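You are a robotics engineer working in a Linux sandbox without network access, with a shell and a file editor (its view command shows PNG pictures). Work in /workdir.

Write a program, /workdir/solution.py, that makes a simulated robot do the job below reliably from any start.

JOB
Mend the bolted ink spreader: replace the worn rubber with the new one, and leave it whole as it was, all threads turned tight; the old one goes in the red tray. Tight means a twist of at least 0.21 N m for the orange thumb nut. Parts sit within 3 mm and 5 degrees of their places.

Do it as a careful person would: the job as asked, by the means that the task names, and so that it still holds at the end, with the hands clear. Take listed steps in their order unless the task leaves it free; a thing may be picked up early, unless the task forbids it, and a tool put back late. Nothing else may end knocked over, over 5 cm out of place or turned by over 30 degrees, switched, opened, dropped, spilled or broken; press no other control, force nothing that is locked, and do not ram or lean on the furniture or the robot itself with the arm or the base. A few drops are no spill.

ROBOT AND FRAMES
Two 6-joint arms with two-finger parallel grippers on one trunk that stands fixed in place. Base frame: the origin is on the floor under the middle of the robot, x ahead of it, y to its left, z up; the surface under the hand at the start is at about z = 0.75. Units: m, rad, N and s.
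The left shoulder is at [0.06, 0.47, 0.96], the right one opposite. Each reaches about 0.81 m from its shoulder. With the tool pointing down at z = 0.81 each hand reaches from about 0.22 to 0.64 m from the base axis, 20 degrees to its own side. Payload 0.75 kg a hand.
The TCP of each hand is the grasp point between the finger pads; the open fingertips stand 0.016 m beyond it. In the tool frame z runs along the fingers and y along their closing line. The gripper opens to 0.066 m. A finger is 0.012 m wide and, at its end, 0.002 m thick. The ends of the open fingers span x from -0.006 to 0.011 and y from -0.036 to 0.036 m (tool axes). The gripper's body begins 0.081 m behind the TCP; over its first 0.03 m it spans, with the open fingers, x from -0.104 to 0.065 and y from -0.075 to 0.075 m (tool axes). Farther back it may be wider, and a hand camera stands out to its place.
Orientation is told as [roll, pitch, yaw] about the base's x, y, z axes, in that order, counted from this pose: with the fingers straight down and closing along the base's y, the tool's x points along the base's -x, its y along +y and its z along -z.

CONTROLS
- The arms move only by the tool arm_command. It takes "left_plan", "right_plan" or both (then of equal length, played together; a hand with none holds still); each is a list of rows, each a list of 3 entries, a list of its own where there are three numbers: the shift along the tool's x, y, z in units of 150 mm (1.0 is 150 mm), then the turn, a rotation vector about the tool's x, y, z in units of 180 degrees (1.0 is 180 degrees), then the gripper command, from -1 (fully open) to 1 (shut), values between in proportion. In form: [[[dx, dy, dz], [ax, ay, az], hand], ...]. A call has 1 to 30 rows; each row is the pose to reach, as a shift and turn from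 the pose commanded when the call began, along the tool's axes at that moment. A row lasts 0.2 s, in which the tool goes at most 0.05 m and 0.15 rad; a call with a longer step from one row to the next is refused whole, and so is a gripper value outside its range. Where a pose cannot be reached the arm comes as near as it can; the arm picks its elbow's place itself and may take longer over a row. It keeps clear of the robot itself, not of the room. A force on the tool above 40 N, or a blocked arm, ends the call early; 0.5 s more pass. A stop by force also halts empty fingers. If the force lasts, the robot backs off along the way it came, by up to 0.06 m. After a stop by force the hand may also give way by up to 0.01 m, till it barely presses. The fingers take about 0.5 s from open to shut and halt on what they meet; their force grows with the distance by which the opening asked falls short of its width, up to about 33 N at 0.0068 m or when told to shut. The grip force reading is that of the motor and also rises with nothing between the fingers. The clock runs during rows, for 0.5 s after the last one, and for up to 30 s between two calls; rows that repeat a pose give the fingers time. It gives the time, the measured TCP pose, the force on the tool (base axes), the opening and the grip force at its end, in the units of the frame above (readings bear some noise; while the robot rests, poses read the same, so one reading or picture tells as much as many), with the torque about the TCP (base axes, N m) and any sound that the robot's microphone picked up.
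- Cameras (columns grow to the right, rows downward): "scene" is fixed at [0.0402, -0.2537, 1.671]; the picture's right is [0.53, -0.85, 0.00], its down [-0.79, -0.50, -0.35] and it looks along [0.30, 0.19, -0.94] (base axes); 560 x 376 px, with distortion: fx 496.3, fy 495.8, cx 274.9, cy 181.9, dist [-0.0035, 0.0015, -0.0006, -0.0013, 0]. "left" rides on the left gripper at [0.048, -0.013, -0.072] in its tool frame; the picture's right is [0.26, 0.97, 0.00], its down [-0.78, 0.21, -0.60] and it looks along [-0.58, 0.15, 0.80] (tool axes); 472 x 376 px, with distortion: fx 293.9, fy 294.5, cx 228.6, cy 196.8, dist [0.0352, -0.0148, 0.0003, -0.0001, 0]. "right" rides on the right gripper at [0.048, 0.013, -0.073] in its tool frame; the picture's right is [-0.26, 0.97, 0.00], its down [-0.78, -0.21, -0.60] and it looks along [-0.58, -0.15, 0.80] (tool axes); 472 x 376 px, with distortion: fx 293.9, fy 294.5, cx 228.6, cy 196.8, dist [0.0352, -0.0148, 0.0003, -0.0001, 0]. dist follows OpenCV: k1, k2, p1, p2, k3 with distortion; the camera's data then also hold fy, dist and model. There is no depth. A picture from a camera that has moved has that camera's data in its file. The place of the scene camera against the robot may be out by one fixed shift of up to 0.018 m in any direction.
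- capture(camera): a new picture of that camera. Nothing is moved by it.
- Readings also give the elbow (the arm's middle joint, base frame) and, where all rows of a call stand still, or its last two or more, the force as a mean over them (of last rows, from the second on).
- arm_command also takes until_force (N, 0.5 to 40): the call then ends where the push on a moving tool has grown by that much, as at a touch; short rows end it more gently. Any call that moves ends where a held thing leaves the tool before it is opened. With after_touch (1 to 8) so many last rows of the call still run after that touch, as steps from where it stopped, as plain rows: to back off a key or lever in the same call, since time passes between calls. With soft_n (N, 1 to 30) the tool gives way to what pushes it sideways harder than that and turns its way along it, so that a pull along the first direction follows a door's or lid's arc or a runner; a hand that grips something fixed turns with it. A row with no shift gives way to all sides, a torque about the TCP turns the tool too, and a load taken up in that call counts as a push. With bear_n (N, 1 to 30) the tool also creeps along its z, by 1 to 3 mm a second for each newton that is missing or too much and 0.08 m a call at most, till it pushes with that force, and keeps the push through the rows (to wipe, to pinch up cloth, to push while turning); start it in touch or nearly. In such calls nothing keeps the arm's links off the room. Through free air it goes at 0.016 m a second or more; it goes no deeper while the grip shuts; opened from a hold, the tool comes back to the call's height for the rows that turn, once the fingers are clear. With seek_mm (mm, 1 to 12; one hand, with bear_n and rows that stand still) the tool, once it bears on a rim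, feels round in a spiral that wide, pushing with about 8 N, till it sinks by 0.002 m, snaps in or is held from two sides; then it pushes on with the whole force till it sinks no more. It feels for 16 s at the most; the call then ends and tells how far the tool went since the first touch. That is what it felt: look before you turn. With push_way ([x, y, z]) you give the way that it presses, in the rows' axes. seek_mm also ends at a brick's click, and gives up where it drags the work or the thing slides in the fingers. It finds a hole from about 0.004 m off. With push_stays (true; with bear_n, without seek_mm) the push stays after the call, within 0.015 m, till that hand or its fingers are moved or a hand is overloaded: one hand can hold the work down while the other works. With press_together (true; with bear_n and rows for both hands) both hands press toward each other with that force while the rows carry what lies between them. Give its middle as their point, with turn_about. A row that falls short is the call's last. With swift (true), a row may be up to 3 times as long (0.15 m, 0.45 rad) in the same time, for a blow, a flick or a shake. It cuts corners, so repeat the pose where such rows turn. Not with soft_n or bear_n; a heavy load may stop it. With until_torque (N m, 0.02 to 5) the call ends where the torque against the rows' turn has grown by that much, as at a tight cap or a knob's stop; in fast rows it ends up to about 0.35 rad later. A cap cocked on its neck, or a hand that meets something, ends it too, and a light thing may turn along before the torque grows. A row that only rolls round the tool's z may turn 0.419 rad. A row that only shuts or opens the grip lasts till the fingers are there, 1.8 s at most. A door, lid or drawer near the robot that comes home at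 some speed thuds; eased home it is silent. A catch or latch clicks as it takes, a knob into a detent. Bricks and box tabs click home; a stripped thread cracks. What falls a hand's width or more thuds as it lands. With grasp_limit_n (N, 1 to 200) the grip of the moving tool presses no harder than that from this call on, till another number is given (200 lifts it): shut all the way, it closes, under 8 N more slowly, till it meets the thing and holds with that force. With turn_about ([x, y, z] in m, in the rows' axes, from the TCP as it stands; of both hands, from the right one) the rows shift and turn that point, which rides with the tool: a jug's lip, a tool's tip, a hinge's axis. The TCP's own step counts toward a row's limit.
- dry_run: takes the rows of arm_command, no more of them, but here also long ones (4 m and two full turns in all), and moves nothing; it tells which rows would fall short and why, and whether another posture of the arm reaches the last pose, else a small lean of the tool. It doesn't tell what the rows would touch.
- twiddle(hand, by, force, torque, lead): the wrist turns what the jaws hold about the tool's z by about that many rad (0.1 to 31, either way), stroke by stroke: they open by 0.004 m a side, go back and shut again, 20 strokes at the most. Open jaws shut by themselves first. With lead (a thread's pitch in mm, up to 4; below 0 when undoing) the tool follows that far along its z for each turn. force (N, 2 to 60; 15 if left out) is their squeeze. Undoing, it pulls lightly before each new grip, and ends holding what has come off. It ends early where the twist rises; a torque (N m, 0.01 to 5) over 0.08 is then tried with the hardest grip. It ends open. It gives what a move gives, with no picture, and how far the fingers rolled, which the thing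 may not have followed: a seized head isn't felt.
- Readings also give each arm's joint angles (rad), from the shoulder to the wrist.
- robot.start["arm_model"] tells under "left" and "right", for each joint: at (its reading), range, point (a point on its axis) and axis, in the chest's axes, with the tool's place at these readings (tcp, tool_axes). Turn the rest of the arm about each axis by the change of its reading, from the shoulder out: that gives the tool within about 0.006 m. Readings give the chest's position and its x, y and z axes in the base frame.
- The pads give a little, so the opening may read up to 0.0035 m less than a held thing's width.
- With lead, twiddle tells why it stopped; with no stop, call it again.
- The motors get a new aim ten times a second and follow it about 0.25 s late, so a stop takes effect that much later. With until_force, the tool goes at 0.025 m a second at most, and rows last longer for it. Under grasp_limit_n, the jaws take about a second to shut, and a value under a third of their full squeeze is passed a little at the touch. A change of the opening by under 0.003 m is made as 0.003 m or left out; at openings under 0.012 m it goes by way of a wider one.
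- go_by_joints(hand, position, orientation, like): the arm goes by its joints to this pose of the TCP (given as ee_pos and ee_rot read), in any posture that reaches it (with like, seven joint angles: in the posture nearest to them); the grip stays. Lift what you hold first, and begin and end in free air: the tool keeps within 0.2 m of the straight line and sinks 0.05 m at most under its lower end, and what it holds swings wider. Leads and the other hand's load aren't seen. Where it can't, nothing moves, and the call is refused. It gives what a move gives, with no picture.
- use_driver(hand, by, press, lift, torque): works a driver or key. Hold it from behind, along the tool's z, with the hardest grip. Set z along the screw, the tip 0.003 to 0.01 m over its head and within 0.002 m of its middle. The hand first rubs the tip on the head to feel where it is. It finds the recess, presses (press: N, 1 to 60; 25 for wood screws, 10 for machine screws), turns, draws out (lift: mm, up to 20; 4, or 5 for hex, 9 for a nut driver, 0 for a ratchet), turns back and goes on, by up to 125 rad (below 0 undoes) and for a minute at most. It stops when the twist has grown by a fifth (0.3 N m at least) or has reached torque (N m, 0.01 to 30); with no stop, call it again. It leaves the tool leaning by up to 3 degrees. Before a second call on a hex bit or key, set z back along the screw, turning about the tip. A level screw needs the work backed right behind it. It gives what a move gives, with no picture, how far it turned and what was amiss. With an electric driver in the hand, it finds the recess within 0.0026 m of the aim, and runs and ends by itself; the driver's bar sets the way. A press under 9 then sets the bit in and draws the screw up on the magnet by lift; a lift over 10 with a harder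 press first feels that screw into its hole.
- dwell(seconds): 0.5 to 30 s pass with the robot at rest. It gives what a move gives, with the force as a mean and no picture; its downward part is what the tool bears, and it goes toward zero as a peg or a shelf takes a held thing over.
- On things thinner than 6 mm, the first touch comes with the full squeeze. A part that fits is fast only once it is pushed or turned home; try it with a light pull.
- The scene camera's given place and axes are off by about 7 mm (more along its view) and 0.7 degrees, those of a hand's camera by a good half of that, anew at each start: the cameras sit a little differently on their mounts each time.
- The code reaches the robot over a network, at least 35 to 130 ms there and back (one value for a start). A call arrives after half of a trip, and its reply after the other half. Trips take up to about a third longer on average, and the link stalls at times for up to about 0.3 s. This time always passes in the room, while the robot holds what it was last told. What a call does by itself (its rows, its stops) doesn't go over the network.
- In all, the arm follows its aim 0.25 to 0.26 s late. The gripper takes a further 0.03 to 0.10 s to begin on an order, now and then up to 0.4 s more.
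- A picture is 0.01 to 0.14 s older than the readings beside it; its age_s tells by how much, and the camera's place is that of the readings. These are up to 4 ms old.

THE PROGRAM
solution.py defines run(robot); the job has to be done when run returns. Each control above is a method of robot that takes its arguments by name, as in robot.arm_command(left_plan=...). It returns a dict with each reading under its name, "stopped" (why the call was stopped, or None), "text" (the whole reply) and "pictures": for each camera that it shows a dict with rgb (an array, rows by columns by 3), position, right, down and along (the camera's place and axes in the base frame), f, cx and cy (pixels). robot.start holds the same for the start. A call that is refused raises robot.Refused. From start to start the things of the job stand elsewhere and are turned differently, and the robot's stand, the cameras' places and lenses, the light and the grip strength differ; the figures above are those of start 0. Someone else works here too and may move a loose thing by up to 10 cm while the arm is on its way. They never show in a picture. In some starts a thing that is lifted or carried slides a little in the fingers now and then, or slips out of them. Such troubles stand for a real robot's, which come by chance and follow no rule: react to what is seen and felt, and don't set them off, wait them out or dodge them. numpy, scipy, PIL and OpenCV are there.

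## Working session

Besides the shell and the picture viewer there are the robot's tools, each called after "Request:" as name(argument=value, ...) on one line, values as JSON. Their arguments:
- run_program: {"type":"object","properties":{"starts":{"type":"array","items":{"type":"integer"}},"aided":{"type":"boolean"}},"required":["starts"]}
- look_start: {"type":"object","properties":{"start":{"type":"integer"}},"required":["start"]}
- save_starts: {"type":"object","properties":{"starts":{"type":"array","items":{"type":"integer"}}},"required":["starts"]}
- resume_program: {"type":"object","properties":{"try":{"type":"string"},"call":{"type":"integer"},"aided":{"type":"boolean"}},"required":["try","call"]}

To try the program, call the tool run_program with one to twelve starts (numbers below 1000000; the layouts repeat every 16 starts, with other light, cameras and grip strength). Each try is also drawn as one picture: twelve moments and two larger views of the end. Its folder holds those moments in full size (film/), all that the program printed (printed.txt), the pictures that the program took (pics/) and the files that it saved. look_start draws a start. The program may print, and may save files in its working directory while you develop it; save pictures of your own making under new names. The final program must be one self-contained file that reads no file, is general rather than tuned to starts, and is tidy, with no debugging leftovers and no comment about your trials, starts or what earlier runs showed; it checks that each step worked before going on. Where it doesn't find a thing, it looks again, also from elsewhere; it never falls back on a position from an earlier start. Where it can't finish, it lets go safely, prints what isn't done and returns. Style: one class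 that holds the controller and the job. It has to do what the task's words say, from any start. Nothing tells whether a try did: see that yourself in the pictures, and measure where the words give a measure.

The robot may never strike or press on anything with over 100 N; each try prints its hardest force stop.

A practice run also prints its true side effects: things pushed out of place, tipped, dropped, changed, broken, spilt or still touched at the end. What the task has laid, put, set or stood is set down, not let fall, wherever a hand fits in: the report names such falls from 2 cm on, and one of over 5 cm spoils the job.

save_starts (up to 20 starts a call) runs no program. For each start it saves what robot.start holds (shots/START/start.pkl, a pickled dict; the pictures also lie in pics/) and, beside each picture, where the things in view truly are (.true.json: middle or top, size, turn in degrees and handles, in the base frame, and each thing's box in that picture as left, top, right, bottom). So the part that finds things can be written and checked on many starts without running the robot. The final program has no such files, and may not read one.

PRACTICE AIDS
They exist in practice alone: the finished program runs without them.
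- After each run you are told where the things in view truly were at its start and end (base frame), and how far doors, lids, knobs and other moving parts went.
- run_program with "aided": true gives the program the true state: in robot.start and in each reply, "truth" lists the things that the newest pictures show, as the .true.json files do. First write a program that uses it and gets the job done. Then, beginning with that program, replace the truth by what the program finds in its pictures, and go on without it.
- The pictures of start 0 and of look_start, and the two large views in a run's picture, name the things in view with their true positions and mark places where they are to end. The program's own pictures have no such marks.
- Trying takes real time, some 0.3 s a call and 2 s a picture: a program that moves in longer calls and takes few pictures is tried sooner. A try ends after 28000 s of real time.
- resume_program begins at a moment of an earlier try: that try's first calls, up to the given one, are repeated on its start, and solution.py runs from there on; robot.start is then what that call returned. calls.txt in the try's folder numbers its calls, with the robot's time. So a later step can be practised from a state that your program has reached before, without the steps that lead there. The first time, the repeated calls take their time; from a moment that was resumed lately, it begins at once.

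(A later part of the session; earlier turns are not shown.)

```bash
cd /workdir/dev && ls -la && cat build.py && cat p1_geo.py p2_vis.py
```

```text
total 58988
drwxr-xr-x 2 agent agent     4096 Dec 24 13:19 .
drwxr-xr-x 8 agent agent     4096 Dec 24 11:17 ..
-rw-r--r-- 1 agent agent     1913 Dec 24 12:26 ba.py
-rw-r--r-- 1 agent agent     2163 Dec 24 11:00 base.py
-rw-r--r-- 1 agent agent      551 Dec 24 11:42 build.py
-rw-r--r-- 1 agent agent     7773 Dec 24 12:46 c1_arm.py
-rw-r--r-- 1 agent agent     7140 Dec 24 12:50 c2_look.py
-rw-r--r-- 1 agent agent     8824 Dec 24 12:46 c3_hand.py
-rw-r--r-- 1 agent agent     2825 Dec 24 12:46 c4_job.py
-rw-r--r-- 1 agent agent    53006 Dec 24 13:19 core.py
-rw-r--r-- 1 agent agent     5776 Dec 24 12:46 d0_log.py
-rw-r--r-- 1 agent agent     1642 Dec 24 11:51 dv.py
-rw-r--r-- 1 agent agent      749 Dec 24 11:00 e1.py
-rw-r--r-- 1 agent agent      712 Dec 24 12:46 e10.py
-rw-r--r-- 1 agent agent      940 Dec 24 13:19 e11.py
-rw-r--r-- 1 agent agent      807 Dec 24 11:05 e2.py
-rw-r--r-- 1 agent agent      989 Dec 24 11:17 e3.py
-rw-r--r-- 1 agent agent      635 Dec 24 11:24 e4.py
-rw-r--r-- 1 agent agent      950 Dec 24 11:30 e5.py
-rw-r--r-- 1 agent agent     1834 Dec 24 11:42 e6.py
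-rw-r--r-- 1 agent agent      535 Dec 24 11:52 e7.py
-rw-r--r-- 1 agent agent     1361 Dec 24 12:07 e8.py
-rw-r--r-- 1 agent agent     2210 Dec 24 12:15 e9.py
-rw-r--r-- 1 agent agent     2995 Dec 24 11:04 fit0.py
-rw-r--r-- 1 agent agent 60091497 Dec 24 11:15 fits3.pkl
-rw-r--r-- 1 agent agent     1134 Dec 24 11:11 kin.py
-rw-r--r-- 1 agent agent     1418 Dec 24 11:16 mounts3.pkl
-rw-r--r-- 1 agent agent     1558 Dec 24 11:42 p1_geo.py
-rw-r--r-- 1 agent agent    12557 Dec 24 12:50 p2_vis.py
-rw-r--r-- 1 agent agent     2287 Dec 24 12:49 p3_shapes.py
-rw-r--r-- 1 agent agent     5507 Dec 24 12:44 p4_kin.py
-rw-r--r-- 1 agent agent     4535 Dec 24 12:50 p5_things.py
-rw-r--r-- 1 agent agent     1135 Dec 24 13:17 play.py
-rw-r--r-- 1 agent agent      905 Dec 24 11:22 plot.py
-rw-r--r-- 1 agent agent      660 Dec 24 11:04 t1.py
-rw-r--r-- 1 agent agent     2100 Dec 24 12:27 t10.py
-rw-r--r-- 1 agent agent      997 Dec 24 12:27 t11.py
-rw-r--r-- 1 agent agent     1220 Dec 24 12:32 t12.py
-rw-r--r-- 1 agent agent      954 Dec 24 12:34 t13.py
-rw-r--r-- 1 agent agent     1172 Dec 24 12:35 t14.py
-rw-r--r-- 1 agent agent      677 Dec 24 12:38 t15.py
-rw-r--r-- 1 agent agent      789 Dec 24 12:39 t16.py
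-rw-r--r-- 1 agent agent     1701 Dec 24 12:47 t17.py
-rw-r--r-- 1 agent agent     1863 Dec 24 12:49 t18.py
-rw-r--r-- 1 agent agent      939 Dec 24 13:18 t19.py
-rw-r--r-- 1 agent agent      678 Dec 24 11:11 t2.py
-rw-r--r-- 1 agent agent     1520 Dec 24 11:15 t3.py
-rw-r--r-- 1 agent agent     2036 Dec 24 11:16 t4.py
-rw-r--r-- 1 agent agent     2634 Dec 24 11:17 t5.py
-rw-r--r-- 1 agent agent     1038 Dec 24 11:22 t6.py
-rw-r--r-- 1 agent agent     1097 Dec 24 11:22 t6b.py
-rw-r--r-- 1 agent agent      554 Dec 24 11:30 t7.py
-rw-r--r-- 1 agent agent     1199 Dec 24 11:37 t8.py
-rw-r--r-- 1 agent agent      611 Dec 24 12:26 t9.py
-rw-r--r-- 1 agent agent     1613 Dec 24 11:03 tools.py
import sys,glob,os
os.chdir('/workdir/dev')
parts=['p1_geo.py','p2_vis.py','p3_shapes.py','p5_things.py','p4_kin.py']+sorted(glob.glob('c[0-9]*.py'))
s=''.join(open(p).read() for p in parts)
open('core.py','w').write(s)
if len(sys.argv)>1:
    if sys.argv[1]=='final': s+=open('z_run.py').read()
    else:
        s+=open('d0_log.py').read()+open(sys.argv[1]).read()
        s+='\nSTATE = %r\n'%(open(glob.glob('/workdir/runs/'+sys.argv[2])[0]).read() if len(sys.argv)>2 else None)
    open('/workdir/solution.py','w').write(s); compile(s,'s','exec')
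from types import SimpleNamespace

import cv2
import numpy as np
from scipy.optimize import least_squares
from scipy.spatial.transform import Rotation

MM = 0.001


# ---------------------------------------------------------------- geometry

def turn(vector):
    """Rotation matrix of a rotation vector."""
    return cv2.Rodrigues(np.array(vector, float))[0]


def turn_vector(matrix):
    """Rotation vector of a rotation matrix."""
    return Rotation.from_matrix(matrix).as_rotvec()


def pose(axes, place=(0, 0, 0)):
    result = np.eye(4)
    result[:3, :3] = axes
    result[:3, 3] = place
    return result


def shift(x=0.0, y=0.0, z=0.0):
    return pose(np.eye(3), (x, y, z))


def spin(x=0.0, y=0.0, z=0.0):
    return pose(turn((x, y, z)))


def inverse(frame):
    return pose(frame[:3, :3].T, -frame[:3, :3].T @ frame[:3, 3])


def carry(frame, points):
    return np.asarray(points, float) @ frame[:3, :3].T + frame[:3, 3]


def gap(start, end):
    """Shift and turn from one pose to another, along the axes of the first."""
    step = inverse(start) @ end
    return np.r_[step[:3, 3], turn_vector(step[:3, :3])]


def nudged(frame, step):
    return frame @ pose(turn(step[3:]), step[:3])


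def unit(vectors):
    vectors = np.asarray(vectors, float)
    return vectors / np.maximum(np.linalg.norm(vectors, axis=-1, keepdims=True), 1e-12)


def length(vector):
    return float(np.linalg.norm(vector))


def heading(frame):
    """Direction of a frame's x axis, seen from above."""
    return float(np.arctan2(frame[1, 0], frame[0, 0]))


# ---------------------------------------------------------------- pictures

def make_view(picture):
    """A picture with its lens, its given place and its colour gradients."""
    rgb = np.asarray(picture["rgb"], np.float32)[..., :3]
    smooth = cv2.GaussianBlur(rgb, (0, 0), 0.8)
    axes = np.array([picture["right"], picture["down"], picture["along"]], float).T
    return SimpleNamespace(
        smooth=smooth,
        slope_u=cv2.Sobel(smooth, cv2.CV_32F, 1, 0, scale=0.125),
        slope_v=cv2.Sobel(smooth, cv2.CV_32F, 0, 1, scale=0.125),
        level=cv2.GaussianBlur(rgb.mean(2), (0, 0), 2.0) + 0.25 * float(rgb.mean()),
        focal=np.array([picture["f"], picture.get("fy", picture["f"])], float),
        middle=np.array([picture["cx"], picture["cy"]], float),
        dist=np.array(picture.get("dist", np.zeros(5)), float),
        size=np.array(rgb.shape[1::-1]),
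        camera=pose(Rotation.from_matrix(axes).as_matrix(), picture["position"]),
        covered=np.zeros(rgb.shape[:2], np.uint8), joints=None)


def project(view, points):
    """Pixels of points that are given in the camera's frame."""
    flat = points[..., :2] / np.maximum(points[..., 2:], 3 * MM)
    x, y = flat[..., 0], flat[..., 1]
    k1, k2, p1, p2, k3 = view.dist[:5]
    rr = np.minimum(x * x + y * y, 1.5)
    radial = 1 + rr * (k1 + rr * (k2 + rr * k3))
    bent = np.stack([x * radial + 2 * p1 * x * y + p2 * (rr + 2 * x * x),
                     y * radial + 2 * p2 * x * y + p1 * (rr + 2 * y * y)], -1)
    return bent * view.focal + view.middle


def in_open_view(view, pixels, border=3):
    """Which pixels lie in the picture and are not covered by the hand or what it holds."""
    inside = ((pixels >= border) & (pixels <= view.size - 1 - border)).all(-1)
    index = np.clip(np.rint(pixels).astype(int), 0, view.size - 1)
    return inside & (view.covered[index[..., 1], index[..., 0]] == 0)


def cover(view, points, margin=3):
    """Mark a convex body, given by points in the camera's frame, as blocking the view."""
    pixels = np.rint(np.clip(project(view, points), -3e4, 3e4)).astype(np.int32)
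    hull = cv2.convexHull(pixels)
    cv2.fillConvexPoly(view.covered, hull, 1)
    cv2.polylines(view.covered, [hull], True, 1, 2 * margin)


def sample(image, pixels):
    pixels = np.asarray(pixels, np.float32)
    return cv2.remap(image, pixels[..., 0], pixels[..., 1], cv2.INTER_CUBIC, borderMode=cv2.BORDER_REPLICATE)


def blocked(points, eye, boxes):
    """Which points are hidden from the eye by one of the boxes (x0, x1, y0, y1, z0, z1)."""
    way = eye - points
    way[np.abs(way) < 1e-9] = 1e-9
    hidden = np.zeros(len(points), bool)
    for box in boxes:
        first = (box[0::2] + 0.2 * MM - points) / way
        second = (box[1::2] - 0.2 * MM - points) / way
        enter, leave = np.minimum(first, second).max(1), np.maximum(first, second).min(1)
        hidden |= (enter < leave) & (leave > 0) & (enter < 1)
    return hidden


def outline(view, shape, place):
    """A shape's unhidden edge points at a place in the camera's frame: points, pixels, normals."""
    eye = inverse(place)[:3, 3]
    edges = np.vstack([shape.edges] + [flanks(post, eye) for post in shape.posts])
    edges = edges[~blocked(edges[:, :3], eye, shape.boxes)]
    pixels = project(view, carry(place, edges[:, :3]))
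    along = unit(project(view, carry(place, edges[:, :3] + 0.1 * MM * edges[:, 3:6])) - pixels)
    return edges, pixels, np.c_[-along[:, 1], along[:, 0]]


def edge_peaks(view, pixels, normals, reach):
    """Offsets along each normal, and how clear an edge lies at each of them (0 to 1)."""
    offsets = np.arange(-reach - 1, reach + 1.01, 0.5)
    along = np.c_[normals[:, 1], -normals[:, 0]]
    spots = pixels[:, None] + offsets[None, :, None] * normals[:, None]
    slope_u, slope_v = (sum(sample(image, spots + side * along[:, None]) for side in (-1.2, 0, 1.2)) / 3
                        for image in (view.slope_u, view.slope_v))
    across = np.linalg.norm(slope_u * normals[:, 0, None, None] + slope_v * normals[:, 1, None, None], axis=2)
    skew = np.linalg.norm(slope_u * along[:, 0, None, None] + slope_v * along[:, 1, None, None], axis=2)
    before, here, after = across[:, :-2], across[:, 1:-1], across[:, 2:]
    clear = (across - 1.5 * skew)[:, 1:-1] / sample(view.level, spots[:, 1:-1])
    clear = np.clip((clear - 0.012) / 0.05, 0, 1) ** 0.5 * ((here > before) & (here >= after))
    fine = 0.25 * (after - before) / np.maximum(2 * here - before - after, 1e-6)
    return offsets[1:-1] + np.clip(fine, -0.25, 0.25), clear


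def refine(view, shape, place, expected, firmness, reaches=(6, 4, 3, 2, 1.5)):
    """Lay a shape's edges on the picture's; `firmness` weighs the pull toward the expected place."""
    for reach in reaches:
        edges, pixels, normals = outline(view, shape, place)
        seen, total = in_open_view(view, pixels), edges[:, 6].sum()
        if seen.sum() < 12:
            return SimpleNamespace(place=place, match=0.0, count=0.0, total=total, firmness=firmness)
        edges, pixels, normals = edges[seen], pixels[seen], normals[seen]
        offsets, clear = edge_peaks(view, pixels, normals, reach)
        effect = np.stack([((project(view, carry(nudged(place, 1e-5 * axis), edges[:, :3])) - pixels)
                            * normals).sum(1) / 1e-5 for axis in np.eye(6)], 1)
        away, step, rows = gap(expected, place), np.zeros(6), np.arange(len(edges))
        for spread in np.array([0.7, 0.5, 0.35, 0.3]) * reach:
            miss = offsets - (effect @ step)[:, None]
            liking = clear * np.exp(-0.5 * (miss / spread) ** 2)
            best = liking.argmax(1)
            weight = liking[rows, best] * edges[:, 6]
            known = effect.T @ (effect * weight[:, None]) / (0.6 + 0.15 * reach) ** 2
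            pull = effect.T @ (weight * offsets[rows, best]) / (0.6 + 0.15 * reach) ** 2
            step = np.linalg.solve(known + firmness, pull - firmness @ away)
        place = nudged(place, step)
    hits = (clear * np.exp(-0.5 * (miss / 0.8) ** 2)).max(1) * edges[:, 6]
    return SimpleNamespace(place=place, match=hits.sum() / edges[:, 6].sum(), count=hits.sum(), total=total,
                           firmness=known + firmness)


def edge_maps(view):
    """Half-size maps of how clear an edge is, for each of twelve directions of its normal."""
    maps = []
    for angle in np.arange(12) * np.pi / 12:
        c, s = np.float32(np.cos(angle)), np.float32(np.sin(angle))
        across = np.linalg.norm(view.slope_u * c + view.slope_v * s, axis=2)
        skew = np.linalg.norm(view.slope_v * c - view.slope_u * s, axis=2)
        clear = np.clip(((across - 1.5 * skew) / view.level - 0.012) / 0.06, 0, 1)
        maps.append(cv2.GaussianBlur(cv2.dilate(clear, np.ones((3, 3))), (0, 0), 1.2) - 0.25)
    return maps


def tinted(rgb, tint):
    """Which pixels have a tint: hue and its leeway in degrees, least and most saturation."""
    hsv = cv2.cvtColor(np.clip(rgb, 0, 255) / np.float32(255), cv2.COLOR_RGB2HSV)
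    hue, leeway, least, most = tint
    return (np.abs((hsv[..., 0] - hue + 180) % 360 - 180) <= leeway) & (hsv[..., 1] >= least) & (hsv[..., 1] <= most)


def search(view, shape, guesses, span, keep):
    """Slide each guessed place over the picture by up to `span` pixels; the best few that differ."""
    half = int(span) // 2 + 1
    maps = np.array(edge_maps(view) + [tinted(view.smooth, shape.tint) - np.float32(0.5)]) * (view.covered == 0)
    maps = np.pad(maps[:, ::2, ::2], ((0, 0), (2 * half, 2 * half), (2 * half, 2 * half)))
    found = []
    for place in guesses:
        edges, pixels, normals = outline(view, shape, place)
        layers = np.rint(np.arctan2(normals[:, 1], normals[:, 0]) * 12 / np.pi).astype(int) % 12
        layers = np.r_[layers, np.full(len(shape.spots), 12)]
        weights = np.r_[edges[:, 6], np.full(len(shape.spots), 2.0)].astype(np.float32)
        corners = np.rint(np.vstack([pixels, project(view, carry(place, shape.spots))]) / 2).astype(int) + half
        near = ((corners >= 0) & (corners < np.array(maps.shape[:0:-1]) - 2 * half)).all(1)
        score = np.zeros((2 * half + 1, 2 * half + 1), np.float32)
        for weight, layer, (column, row) in zip(weights[near], layers[near], corners[near]):
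            score += weight * maps[layer, row:row + 2 * half + 1, column:column + 2 * half + 1]
        depth = np.median(carry(place, edges[:, :3])[:, 2])
        for _ in range(2):
            row, column = np.unravel_index(score.argmax(), score.shape)
            slide = 2 * (np.array([column, row]) - half) / view.focal * depth
            found.append((score[row, column], shift(*slide) @ place))
            score[max(row - 3, 0):row + 4, max(column - 3, 0):column + 4] = -1e9
    chosen = []
    for _, place in sorted(found, key=lambda item: -item[0]):
        if all(length(gap(place, other) / ([4 * MM] * 3 + [0.1] * 3)) > 1 for other in chosen):
            chosen.append(place)
        if len(chosen) == keep:
            break
    return chosen


def firm(place, angle):
    """Firmness of a belief that holds to about this distance and angle."""
    return np.diag(1.0 / np.r_[np.broadcast_to(place, 3), np.broadcast_to(angle, 3)] ** 2)


def square_on(view, frame, reach, cell):
    """The picture redrawn square-on to a frame's xy plane, around its origin."""
    count = int(reach / cell)
    x, y = np.meshgrid(np.arange(-count, count + 1), np.arange(count, -count - 1, -1))
    points = carry(inverse(view.camera) @ frame, np.stack([x, y, 0 * x], -1) * cell)
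    pixels = project(view, points)
    eye = carry(inverse(frame), view.camera[:3, 3]) / cell
    flat = make_view(dict(rgb=sample(view.smooth, pixels), position=view.camera[:3, 3], f=max(eye[2], 1.0),
                          right=frame[:3, 0], down=-frame[:3, 1], along=-frame[:3, 2],
                          cx=count + eye[0], cy=count - eye[1]))
    flat.covered = (~in_open_view(view, pixels) | (points[..., 2] < 0.02)).astype(np.uint8)
    return flat


def likely_places(view, shape, frame, doubt, keep):
    """A square-on view, and the likeliest places in it of a shape within `doubt` of a frame."""
    def range_of(limit, step):
        return np.arange(-round(limit / step), round(limit / step) + 1) * step

    radius = shape.radius
    cell = np.clip(radius / 75, 0.6 * MM, 1.5 * MM)
    flat = square_on(view, frame @ shift(z=shape.top), max(doubt[:2]) + radius + 0.01, cell)
    place, distance = inverse(flat.camera) @ frame, length(view.camera[:3, 3] - frame[:3, 3])
    guesses = [place @ shift(z=rise) @ spin(z=yaw) @ spin(x=pitch)
               for rise in range_of(doubt[2], 4 * cell * distance / radius)
               for yaw in range_of(min(doubt[5], shape.period / 2), min(6 * cell / radius, 0.13))
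               for pitch in range_of(doubt[3], 15 * cell / radius)]
    return flat, search(flat, shape, guesses, max(doubt[:2]) / cell, keep)


def best_of(fits):
    return max((fit for fit in fits if fit), key=lambda fit: fit.count * fit.match, default=None)


def fit_near(view, shape, frame, doubt):
    """The shape's pose within `doubt` (shifts and turns along its axes) of a frame; None if it is not there."""
    doubt = np.r_[doubt[:5], max(doubt[5], 5 * MM / shape.radius)]
    least_match, least_share = (0.55, 0.15) if doubt[1] < 0.01 else (0.68, 0.3)
    flat, places = likely_places(view, shape, frame, doubt, 5)
    firmness, fits = firm(doubt[:3] / 2, doubt[3:] / 2), []
    for place in places:
        place = refine(flat, shape, place, inverse(flat.camera) @ frame, firmness, (6, 4, 3)).place
        fit = refine(view, shape, inverse(view.camera) @ flat.camera @ place, inverse(view.camera) @ frame, firmness)
        spots = project(view, carry(fit.place, shape.spots))
        spots = spots[in_open_view(view, spots)]
        fit.frame, fit.joints = view.camera @ fit.place, view.joints
        fit.tint = tinted(sample(view.smooth, spots[None]), shape.tint).mean() if len(spots) else 0.0
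        if (fit.match > least_match and fit.tint > 0.5 and fit.count > least_share * fit.total
                and np.all(np.abs(gap(frame, fit.frame)) < 2 * doubt)):
            fits.append(fit)
    return best_of(fits)


def fit_wide(view, shape, frame, doubt):
    """As fit_near, for a shape anywhere within 17 cm of a level frame and turned any way."""
    flat, places = likely_places(view, shape, frame, np.array([0.17, 0.17, 0, 0, 0, np.pi]), 6)
    return best_of(fit_near(view, shape, flat.camera @ place, doubt) for place in places)
```

```bash
cd /workdir/dev && cat p3_shapes.py p5_things.py p4_kin.py
```

```text
# ---------------------------------------------------------------- shapes (sizes in mm)

def line(start, end, step=3.0, weight=1.0):
    """Edge points along a straight edge: place, direction, weight."""
    start, end = np.array(start, float), np.array(end, float)
    count = max(2, int(round(length(end - start) / step)))
    places = start + ((np.arange(count) + 0.5) / count)[:, None] * (end - start)
    return np.c_[places * MM, np.tile(unit(end - start), (count, 1)), np.full(count, weight)]


def ring(x, y, z, radius, count=14, weight=1.0, lobe=0.0):
    """Edge points round a circle, which may bear eight lobes."""
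    angle = np.arange(count)[:, None] * 2 * np.pi / count + [0, 1e-3]
    reach = radius + lobe * np.cos(8 * angle)
    places = np.stack([x + reach * np.cos(angle), y + reach * np.sin(angle), np.full(angle.shape, z)], -1)
    return np.c_[places[:, 0] * MM, unit(places[:, 1] - places[:, 0]), np.full(count, weight)]


def rim(x0, x1, y0, y1, z, step=3.0, weight=1.0):
    return np.vstack([line((x0, y, z), (x1, y, z), 0.67 * step, weight) for y in (y0, y1)]
                     + [line((x, y0, z), (x, y1, z), step, weight) for x in (x0, x1)])


def flanks(post, eye):
    """The two lines that bound an upright post (x, y, radius, bottom, top) as the eye sees it."""
    x, y, radius, bottom, top = post
    dx, dy = radius * unit(eye[:2] / MM - (x, y))
    return np.vstack([line((x - side * dy, y + side * dx, bottom), (x - side * dy, y + side * dx, top), 1.5)
                      for side in (1, -1)])


def patch(xs, ys, z):
    """A grid of points on a level face."""
    return np.array([(x, y, z) for x in xs for y in ys], float)


def shape_of(edges, boxes=(), posts=(), spots=(), marks=(), tint=None, top=0, period=2 * np.pi):
    """A thing's looks: edges, boxes that hide them, posts, spots of one tint, and marks to keep in view."""
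    edges = np.vstack(edges)
    return SimpleNamespace(edges=edges, boxes=np.array(boxes, float).reshape(-1, 6) * MM, posts=posts,
                           spots=np.array(spots, float).reshape(-1, 3) * MM, marks=np.array(marks, float) * MM,
                           tint=tint or (0, 180, 0, 1), top=top * MM, period=period,
                           radius=np.linalg.norm(edges[:, :2], axis=1).max())


def finger_shape(width):
    """The edges of both fingertips in the tool's frame."""
    edges = []
    for side in (1, -1):
        y = width / 2 / MM
        edges += [line((8.85, side * y, 16), (-1, side * y, 16), 1.2),
                  line((-1, side * y, 16), (-17.3, side * (y + 4.5), -29), 3.0),
                  line((8.85, side * (y + 2), 16), (13.6, side * (y + 12.3), -8), 1.9)]
    return shape_of(edges)


def finger_bodies(width):
    """Points on the outside of each finger, in the tool's frame."""
    y = width / 2 / MM
    return [np.array([(x, side * (y + out), 16 - up) for up in (0, 10, 24, 45, 70)
                      for x in (-1 - 0.37 * up, 8.85 + 0.22 * up) for out in (0.08 * up, 2 + 0.45 * up)]) * MM
            for side in (1, -1)]


GREEN, OCHRE, ORANGE, RED = (125, 45, 0.18, 1), (36, 26, 0.18, 1), (20, 16, 0.33, 1), (0, 18, 0.25, 1)
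STEEL = (0, 180, 0, 0.35)
PINS = (-48, 48)
PIN_TOP, STUD_TOP = 46 * MM, 54.5 * MM


def slab_shape(width, height, holes_at, tint, period):
    """The bar or a rubber: 140 mm along y, with three holes."""
    half = width / 2
    return shape_of([rim(-half, half, -70, 70, height)]
                    + [ring(holes_at, y, height, 3.75, weight=2) for y in (0,) + PINS],
                    [(-half, half, -70, 70, 0, height)],
                    spots=patch(np.linspace(4 - half, half - 4, 4), (-62, -36, -24, -12, 12, 24, 36, 62), height),
                    marks=patch((-half, 0, half), (-70, -35, 0, 35, 70), height),
                    tint=tint, top=height, period=period)


def squeezed(rubber, width):
    """A rubber's shape as a grip narrows it."""
    return SimpleNamespace(**{**vars(rubber), "edges": rubber.edges * np.r_[width / 0.046, np.ones(6)]})


def nut_shape():
    return shape_of([ring(0, 0, z, 13.45, 48, lobe=0.6) for z in (4, 16)] + [ring(0, 0, 16, 3.3, weight=2)],
                    [(-x, x, -y, y, 0, 15.9) for x, y in ((12.2, 4), (4, 12.2), (9.4, 9.4))],
                    spots=patch((-8, -5, 5, 8), (-7, -2, 2, 7), 16), marks=patch((-20, 0, 20), (-20, 0, 20), 16),
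                    tint=ORANGE, top=16, period=np.pi / 4)


def tray_shape():
    return shape_of([line((-83, y, 28), (83, y, 28), 4) for y in (-60, 60)]
                    + [line((x, -48, 28), (x, 48, 28), 4) for x in (-95, 95)],
                    spots=patch(np.linspace(-87, 87, 9), np.linspace(-52, 52, 6), 28),
                    marks=np.vstack([patch((-80, -40, 0, 40, 80), (-60, 60), 28), patch((-95, 95), (-45, 0, 45), 28)]),
                    tint=RED, top=28, period=np.pi)


def spreader_shape(layers):
    """The handle with this many of rubber, bar and nut on it; the origin is on the table under the stud."""
    top = (25, 34, 44, 44)[layers]
    edges = [line((-14 if layers == 0 else 12, y, 25), (35, y, 25), 2) for y in (-70, 70)]
    edges += [ring(0, y, 46.3, 1.6, 10) for y in PINS]
    edges += [ring(0, 0, 54.4, 1.9, 10) if layers < 3 else ring(0, 0, 60, 3.3, weight=2)]
    edges += [rim(-34, 12, -70, 70, 34) if layers == 1 else line((-34, -70, 34), (-34, 70, 34)) if layers
              else line((-13.8, -70, 25), (-13.8, 70, 25))]
    if layers > 1:
        edges += [rim(-12, 12, -70, 70, 44)] + [ring(0, y, 44, 3.8) for y in PINS]
        edges += [line((-34, y, 34), (-12, y, 34), 2) for y in (-70, 70)]
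    boxes = [(37, 75, -69, 69, 25, 40), (-34, 12, -70, 70, 25, 34), (-12, 12, -70, 70, 34, 44),
             (-14, 14, -14, 14, 44, 59.9)]
    posts = [(0, y, 2.95, top + 1, 43) for y in PINS if layers < 2] + [(0, 0, 2.95, top + 1, 52)] * (layers < 3)
    marks = [patch((-4, 4), (-4, 4), 54), patch((-4, 4), (-4, 4), top), patch((-4, 4), PINS, 46),
             patch((-4, 4), PINS, top), patch((-12, 12, 30), (-70, 70), top)]
    return shape_of(edges, boxes[:layers + 1], posts, patch((44, 52, 60, 68), np.linspace(-60, 60, 8), 41),
                    np.vstack(marks), OCHRE, top)


def make_thing(name, shape, size=(0, 0, 0), tips=1.5, opening=66, sway=(3, 8, 8, 250, 60, 50)):
    """A thing of the job: its size, the fingertips' height and opening at it, and how far it may sway in them."""
    half = np.array(size) / 2
    return SimpleNamespace(name=name, shape=shape, frame=None, sure=False, width=size[0] * MM, tips=tips * MM,
                           opening=opening * MM, sway=np.array(sway) * MM, failed=[],
                           corners=np.vstack([patch(half[0] * np.array([-1, 1]), half[1] * np.array([-1, 1]), z)
                                              for z in (0, size[2])]) * MM)


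# ---------------------------------------------------------------- arm model

TABLE = 0.75
DOWNWARD = pose(np.diag([-1.0, 1.0, -1.0]))             # the tool at roll, pitch and yaw zero
BENCH = shift(0.36, 0, TABLE)                           # the middle of the bench in front of the robot
SLACK = np.array([2.0, 11.0, 3.5, 1.5, 2.0, 1.5]) * MM  # half the dead band of each joint, rad


def make_arm(start, side):
    """Kinematics and state of one arm."""
    model = start["arm_model"][side]
    used = [i for i, axis in enumerate(model["axis"]) if length(axis) > 0.5]
    chest = pose(Rotation.from_matrix(np.array(start["chest axes"]).T).as_matrix(), start["chest position"])
    return SimpleNamespace(
        side=side, used=used,
        at=np.array(model["at"])[used],
        limits=np.array(model["range"])[used],
        axes=unit(np.array(model["axis"])[used] @ chest[:3, :3].T),
        points=carry(chest, np.array(model["point"])[used]),
        rest=chest @ pose(Rotation.from_matrix(np.array(model["tool_axes"]).T).as_matrix(), model["tcp"]),
        handed=np.sign(np.dot(model["axis"][used[-1]], model["tool_axes"][2])),
        base=inverse(BENCH), offsets=np.zeros(6), grip=-1.0, fingers=None, mount=None, view=None,
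        held=None, hold=None)


def forward(arm, joints, base=np.eye(4)):
    """The tool's pose at these joint angles, and its Jacobian."""
    frame, axes, points = base, [], []
    for axis, point, angle in zip(arm.axes, arm.points, joints - arm.at):
        axes.append(frame[:3, :3] @ axis)
        points.append(frame[:3, :3] @ point + frame[:3, 3])
        rotation = turn(axis * angle)
        frame = frame @ pose(rotation, point - rotation @ point)
    frame = frame @ arm.rest
    return frame, np.vstack([np.cross(axes, frame[:3, 3] - np.array(points)).T, np.array(axes).T])


def true_forward(arm, joints):
    """As forward, in the spreader's frame and with the offsets of the joints' readings allowed for."""
    return forward(arm, joints + arm.offsets, arm.base)


def base_gap(start, end):
    """Shift and turn from one pose to another, along the room's axes."""
    return np.r_[end[:3, 3] - start[:3, 3], turn_vector(end[:3, :3] @ start[:3, :3].T)]


def solve_joints(arm, target, joints):
    """Joint readings near the given ones that put the tool at the target; None if there are none."""
    joints = joints.copy()
    for _ in range(40):
        frame, jacobian = true_forward(arm, joints)
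        error = base_gap(frame, target)
        if length(error) < 2e-5:
            return joints
        step = np.linalg.solve(jacobian.T @ jacobian + 1e-5 * np.eye(6), jacobian.T @ error)
        joints += step * min(1.0, 0.4 / np.abs(step).max())
        joints[2] = max(joints[2], arm.limits[2, 0])
    return None


def wrapped(angle):
    return (angle + np.pi) % (2 * np.pi) - np.pi


def hand_pose(x, y, z, yaw):
    """The tool pointing straight down."""
    return shift(x, y, z) @ spin(z=yaw) @ DOWNWARD


def levelled(frame, height=0.0):
    return shift(*frame[:2, 3], height) @ spin(z=heading(frame))


def shoulder_span(arm, point):
    """How far a point lies from the arm's shoulder."""
    return length(point - carry(arm.base, arm.points[1]))


def within_reach(arm, target):
    """Whether a pose of the tool is reached with some room to spare in every joint."""
    if shoulder_span(arm, carry(target, (0, 0, -0.2))) > 0.61:
        return False
    joints = solve_joints(arm, target, np.array([0.6, 0.4, 1.6, 0.0, 1.2, 0.0]))
    if joints is None:
        return False
    joints[5] = wrapped(joints[5])
    spare = np.minimum(joints - arm.limits[:, 0], arm.limits[:, 1] - joints)
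    return bool(np.all(spare > [0.1, 0.06, 0.45, 0.1, 0.1, 0.15]))


def leaflet_overlap(target):
    """How far the hand would reach into the room kept for the leaflet that leans behind the jig."""
    body = [(-104, 0, -81), (65, 0, -81), (0, 75, -81), (0, -75, -81), (-70, 55, -81), (-70, -55, -81),
            (50, 55, -81), (50, -55, -81), (0, 40, 16), (0, -40, 16)]
    x, y, z = carry(target, np.array(body) * MM).T
    return max(0.0, np.minimum(x - 0.095 - 0.36 * z, 0.24 - np.abs(y + 0.03)).max())


def calibrate(arm, sightings):
    """Fit joint offsets, camera mount and base to sightings of the spreader; returns the worst misfit."""
    first = true_forward(arm, sightings[0].joints)[0] @ arm.mount @ sightings[0].place
    play = np.linalg.inv(firm(0.3 * MM, 0.002))
    roots = [np.linalg.cholesky(np.linalg.inv(np.linalg.inv(fit.firmness) + play)).T for fit in sightings]
    finger_root = np.linalg.cholesky(arm.fingers.firmness).T
    table = arm.base[2, 3] + TABLE

    def misfit(guess):
        mount, thing = inverse(nudged(arm.fingers.place, guess[6:12])), nudged(first, guess[12:])
        parts = [root @ gap(fit.place, inverse(forward(arm, fit.joints + guess[:6], arm.base)[0] @ mount) @ thing)
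                 for fit, root in zip(sightings, roots)]
        return np.concatenate(parts + [guess[:6] / [0.02, 0.02, 0.02, 0.05, 0.05, 0.05], finger_root @ guess[6:12],
                                       thing[2, :2] / 0.002, [(thing[2, 3] - table) / (4 * MM)]])

    result = least_squares(misfit, np.r_[arm.offsets, np.zeros(12)], x_scale=0.01, loss="soft_l1", f_scale=2.0)
    thing = nudged(first, result.x[12:])
    arm.offsets, arm.mount = result.x[:6], inverse(nudged(arm.fingers.place, result.x[6:12]))
    arm.base = inverse(levelled(thing, thing[2, 3])) @ arm.base
    return np.abs(result.fun).max()
```

```bash
cd /workdir/dev && cat c1_arm.py c2_look.py
```

```text
# ---------------------------------------------------------------- the job

CLEAR = 0.068                                                 # height that passes over everything at the jig
CLOSE = np.array([6 * MM, 6 * MM, 5 * MM, 0.02, 0.02, 0.05])  # doubts about a thing's pose
NEAR = np.array([0.012, 0.012, 0.012, 0.12, 0.1, 0.12])
LOOSE = np.array([0.015, 0.015, 0.02, 0.25, 0.15, 0.12])
BENCH_SPOTS = [(0.0, 0.0), (0.0, 0.25), (0.0, -0.25), (0.0, 0.45), (0.0, -0.45)]
SWING = 2.75                                                  # the wrist's roll to either side in a stroke
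PITCH = 1 * MM


class Trouble(Exception):
    """A step did not work."""


class SpreaderRepair:
    """Arm control, perception and the job. Poses are in the spreader's frame: x away from the robot, z up."""

    def __init__(self, robot):
        self.robot = robot
        self.readings = dict(robot.start)
        self.arms = {side: make_arm(robot.start, side) for side in ("left", "right")}
        self.working = None
        self.spreader = make_thing("spreader", spreader_shape(3))
        self.tray = make_thing("red tray", tray_shape())
        self.nut = make_thing("thumb nut", nut_shape(), (27, 27, 16), 3, 44, (3, 6, 8, 40, 30, 400))
        self.bar = make_thing("clamp bar", slab_shape(24, 10, 0, STEEL, np.pi), (24, 140, 10), opening=40)
        self.worn, self.new = (make_thing(name, slab_shape(46, 9, 11, tint, 2 * np.pi), (46, 140, 9), opening=62)
                               for name, tint in (("worn rubber", OCHRE), ("new rubber", GREEN)))

    # ------------------------------------------------------------ readings

    def call(self, control, **arguments):
        reply = getattr(self.robot, control)(**arguments)
        self.readings.update(reply)
        return reply

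    def reading(self, arm, name):
        return np.array(self.readings[f"{arm.side}_{name}"], float)

    def width(self, arm):
        return float(self.reading(arm, "grip_width"))

    def read_pose(self, arm):
        axes = Rotation.from_euler("xyz", self.reading(arm, "ee_rot")).as_matrix()
        return pose(axes @ DOWNWARD[:3, :3], self.reading(arm, "ee_pos"))

    def joints(self, arm):
        """The joint readings, sharpened by the pose reading."""
        joints = self.reading(arm, "joint angles")[arm.used]
        frame, jacobian = forward(arm, joints)
        weights = 1 / np.repeat([0.2 * MM, 0.6 * MM], 3)
        matrix = np.vstack([jacobian * weights[:, None], np.eye(6) / (0.6 * MM)])
        error = np.r_[base_gap(frame, self.read_pose(arm)) * weights, np.zeros(6)]
        return joints + np.linalg.lstsq(matrix, error, rcond=None)[0]

    def tool(self, arm):
        return true_forward(arm, self.joints(arm))[0]

    def wrist(self, arm):
        """The wrist's roll about the tool's z."""
        return arm.handed * self.joints(arm)[5]

    # ------------------------------------------------------------ motion

    def command(self, arm, steps, **options):
        """Play steps (shift and turn along the tool's axes) from the pose last commanded."""
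        rows = [[(step[:3] / 0.15).tolist(), (step[3:] / np.pi).tolist(), arm.grip] for step in steps]
        stopped = self.call("arm_command", **{f"{arm.side}_plan": rows}, **options)["stopped"]
        if stopped and "until_torque" not in options:
            raise Trouble(f"the {arm.side} arm was stopped: {stopped}")
        return stopped

    def path_to(self, arm, target, stride):
        """Joint readings along a straight line to the target, the wrist turning the way that it can."""
        joints, start = self.joints(arm), self.tool(arm)
        end = solve_joints(arm, target, joints)
        if end is None:
            raise Trouble(f"a place is out of the {arm.side} arm's reach")
        roll = arm.handed * (wrapped(end[5]) - joints[5])
        way = base_gap(start, target @ spin(z=-roll))
        count = int(max(1, np.ceil(length(way[:3]) / stride), np.ceil((length(way[3:]) + abs(roll)) / 0.12)))
        path = []
        for part in np.arange(1, count + 1) / count:
            between = pose(turn(part * way[3:]) @ start[:3, :3], start[:3, 3] + part * way[:3]) @ spin(z=part * roll)
            joints = solve_joints(arm, between, joints)
            if joints is None:
                raise Trouble(f"a path leaves the {arm.side} arm's reach")
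            path.append(joints)
        return path

    def follow(self, arm, path):
        """Lead the joints through a path, each a dead band ahead of where it is to be, then ease off."""
        last = self.joints(arm)
        origin, aims = forward(arm, last)[0], []
        for joints in path:
            aims.append(joints + SLACK * np.clip((joints - last) * len(path) / (1.5 * MM), -1, 1))
            last = joints
        aims += [aims[-1], aims[-1], path[-1]]
        self.command(arm, [gap(origin, forward(arm, aim)[0]) for aim in aims])

    def move(self, arm, target, stride=0.03):
        for _ in range(5):
            path = self.path_to(arm, target, stride)
            self.follow(arm, path[:24])
            if len(path) <= 24:
                return

    def settle(self, arm, target, aside=0.6 * MM, height=1.2 * MM, tries=6):
        """Creep onto a target in free air, leaving small errors to the light joints."""
        scale = np.array([aside, aside, height, 0.012, 0.012, 0.007])
        for _ in range(tries):
            joints = self.joints(arm)
            frame, jacobian = true_forward(arm, joints)
            error = base_gap(frame, target) / scale
            if length(error[:2]) < 1 and np.abs(error[2:]).max() < 1:
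                return
            matrix = np.vstack([jacobian / scale[:, None], np.diag([1, 2, 1, 0.5, 0.5, 0.3]) / 0.03])
            step = np.linalg.lstsq(matrix, np.r_[error, np.zeros(6)], rcond=None)[0]
            self.follow(arm, [joints + 0.8 * step * min(1.0, 0.03 / np.abs(step).max())])

    def roll(self, arm, angle, pace=0.41, **options):
        """Turn the wrist alone."""
        count = max(1, int(np.ceil(abs(angle) / pace)))
        return self.command(arm, [np.r_[np.zeros(5), angle * (i + 1) / count] for i in range(count)], **options)

    def open_to(self, arm, width):
        arm.held, arm.grip = None, float(np.clip(1 - 2 * width / 0.066, -1, 1))
        self.command(arm, [np.zeros(6)] * 3)

    def shut(self, arm, force=200):
        arm.grip = 1.0
        self.command(arm, [np.zeros(6)] * 3, grasp_limit_n=force)

    def raised(self, arm, target, height=CLEAR):
        """The target, lifted as far as needed for the fingertips and their load to be at this height."""
        points = np.array([(0, 0.033, 0.016), (0, -0.033, 0.016)])
        if arm.held:
            points = np.vstack([points, carry(arm.hold, arm.held.corners)])
        return shift(z=max(0.0, height - carry(target, points)[:, 2].min())) @ target

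    def rise(self, arm):
        """Go straight up till the hand and its load clear the bench."""
        target = self.raised(arm, self.tool(arm))
        for _ in range(3):
            if target[2, 3] - self.tool(arm)[2, 3] > 4 * MM:
                self.move(arm, shift(z=2 * MM) @ target, 8 * MM if arm.held else 0.015)

    def travel(self, arm, target):
        """Go over the top of things to above the target, the other arm out of the way."""
        if self.working is not arm:
            self.park(self.other(arm))
            self.working = arm
        self.rise(arm)
        self.move(arm, self.raised(arm, target))

    def other(self, arm):
        return self.arms["right" if arm.side == "left" else "left"]

    def park(self, arm):
        sign = 1 if arm.side == "left" else -1
        self.rise(arm)
        self.move(arm, arm.base @ hand_pose(0.3, 0.44 * sign, TABLE + 0.24, -0.5 * sign), 0.04)

    # ------------------------------------------------------------ looking

    def view_of(self, arm, picture):
        """A hand camera's picture, with the camera's true place and the fingers masked out."""
        view = make_view(picture)
        if arm.fingers is None or arm.fingers.match < 0.85 and not arm.held:
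            given, shape = inverse(view.camera) @ self.read_pose(arm), finger_shape(self.width(arm))
            guesses = search(view, shape, [shift(z=depth * MM) @ given for depth in (-6, 0, 6)], 40, 5)
            fit = max((refine(view, shape, guess, given, firm(4 * MM, 0.005)) for guess in guesses),
                      key=lambda found: found.match)
            if arm.fingers is None or fit.match > arm.fingers.match:
                arm.fingers, arm.mount = fit, inverse(fit.place)
        view.joints, view.camera, arm.view = self.joints(arm), self.tool(arm) @ arm.mount, view
        for body in finger_bodies(self.width(arm)):
            cover(view, carry(inverse(arm.mount), body))
        return view

    def look(self, arm):
        """Take a picture; what the hand holds is measured in it and then masked out."""
        view = self.view_of(arm, self.call("capture", camera=arm.side)["pictures"][arm.side])
        if arm.held:
            shape = arm.held.shape
            if arm.held is self.worn or arm.held is self.new:
                shape = squeezed(shape, self.width(arm) + 0.6 * MM)
            view.held = fit_near(view, shape, self.tool(arm) @ arm.hold, arm.held.sway)
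            if view.held:
                arm.hold = arm.mount @ view.held.place
            cover(view, carry(inverse(arm.mount) @ arm.hold, arm.held.corners))
        return view

    def sight(self, thing, view, doubt, around=None):
        """Find a thing in a view: where it was, or else anywhere round a spot."""
        fit = None
        if thing.frame is not None:
            fit = fit_near(view, thing.shape, thing.frame, doubt) or fit_near(view, thing.shape, thing.frame, CLOSE)
        if around is not None and not (fit and fit.match > 0.85):
            heights = (0.0,) if thing is self.spreader or thing is self.tray else (0.008, 0.035)
            fit = best_of([fit] + [fit_wide(view, thing.shape, shift(*around, height), LOOSE) for height in heights])
        if fit and -0.04 < fit.frame[2, 3] < 0.07:
            thing.frame, thing.sure = fit.frame, True
            return fit
        return None

    def best_view(self, arm, marks, choices, used):
        """Of (cost, pose) choices, a reachable one that shows the marks and differs from those used."""
        here = self.tool(arm)

        def cost(choice):
            price, target = choice
            seen = in_open_view(arm.view, project(arm.view, carry(inverse(target @ arm.mount), marks))).mean()
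            alike = sum(np.exp(-length(gap(other, target) / ([0.08] * 3 + [0.9] * 3)) ** 2) for other in used)
            return (price - 6 * seen + 4 * alike + 100 * leaflet_overlap(target)
                    + 0.1 * length(gap(here, target)[3:]))

        return next((target for _, target in sorted(choices, key=cost)
                     if leaflet_overlap(target) < 0.01 and (inverse(arm.base) @ target)[0, 3] > 0.22
                     and within_reach(arm, target)), None)

    def viewpoint(self, arm, marks, height, used):
        """A pose for the empty hand to look at these marks from."""
        choices = [(8 * (abs(back - 0.02) + rise),
                    shift(*marks.mean(0)) @ hand_pose(0, 0, height + rise, yaw) @ shift(x=back))
                   for yaw in np.arange(24) * np.pi / 12 for back in (0.0, 0.03, 0.07, 0.12, 0.16, 0.2)
                   for rise in (0.0, 0.03, 0.06)]
        return self.best_view(arm, marks, choices, used)

    def seek(self, thing):
        """Look for a thing where it was, then round about, then all over the bench."""
        spots = BENCH_SPOTS + [(-0.1, y) for y in (0.0, 0.15, -0.15, 0.3, -0.3)]
        if thing.frame is not None:
            steps = [(0, 0), (0, 0), (0, 0.11), (0, -0.11), (-0.09, 0), (0.09, 0)]
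            spots = [thing.frame[:2, 3] + step for step in steps] + spots
        used = []
        for spot in spots:
            marks = np.r_[spot, 0.015] + patch((-80, 0, 80), (-80, 0, 80), 0) * MM
            for arm in sorted(self.arms.values(), key=lambda arm: shoulder_span(arm, marks[4])):
                target = self.viewpoint(arm, marks, 0.13, used)
                if target is not None:
                    used.append(target)
                    self.travel(arm, target)
                    if self.sight(thing, self.look(arm), LOOSE, spot):
                        return
                    break
        raise Trouble(f"the {thing.name} is nowhere to be seen")

    def survey(self):
        """Rough places of the spreader, the tray and the new rubber, from the first pictures."""
        pictures = self.robot.start["pictures"]
        views = [self.view_of(arm, pictures[side]) for side, arm in self.arms.items()] + [make_view(pictures["scene"])]
        views[2].camera = inverse(BENCH) @ views[2].camera
        for thing, height in ((self.spreader, 0.0), (self.tray, 0.0), (self.new, 0.012)):
            fits = (fit_wide(view, thing.shape, shift(x + 0.05, y, height), LOOSE)
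                    for x, y in BENCH_SPOTS[:3] for view in views)
            thing.frame = next((fit.frame for fit in fits if fit and fit.match > 0.84), None)
        if self.spreader.frame is None:
            self.seek(self.spreader)

    def take_bearings(self, arm):
        """Look at the spreader from several sides and fit the arm's model to what is seen."""
        used, sightings = [], []
        for _ in range(7):
            target = self.viewpoint(arm, carry(self.spreader.frame, self.spreader.shape.marks), 0.085, used)
            if target is None:
                break
            used.append(target)
            self.travel(arm, target)
            fit = self.sight(self.spreader, self.look(arm), LOOSE, self.spreader.frame[:2, 3])
            if fit and fit.match > 0.75:
                sightings.append(fit)
                before = arm.base
                misfit = calibrate(arm, sightings)
                self.spreader.frame, used = np.eye(4), [arm.base @ inverse(before) @ target for target in used]
                if len(sightings) >= 3 and misfit < 6:
                    return
                if misfit >= 6:
                    sightings.pop(0)
        raise Trouble(f"the {arm.side} hand gets no good view of the spreader")

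    def find_bearings(self):
        """Make the spreader the origin for both arms; returns the arm nearer to it."""
        self.survey()
        origin = inverse(levelled(self.spreader.frame))
        for thing in (self.spreader, self.tray, self.new):
            thing.frame = None if thing.frame is None else origin @ thing.frame
        for arm in self.arms.values():
            arm.base = origin @ arm.base
        near, far = sorted(self.arms.values(), key=lambda arm: shoulder_span(arm, np.zeros(3)))
        self.take_bearings(far)
        self.take_bearings(near)
        return near
```

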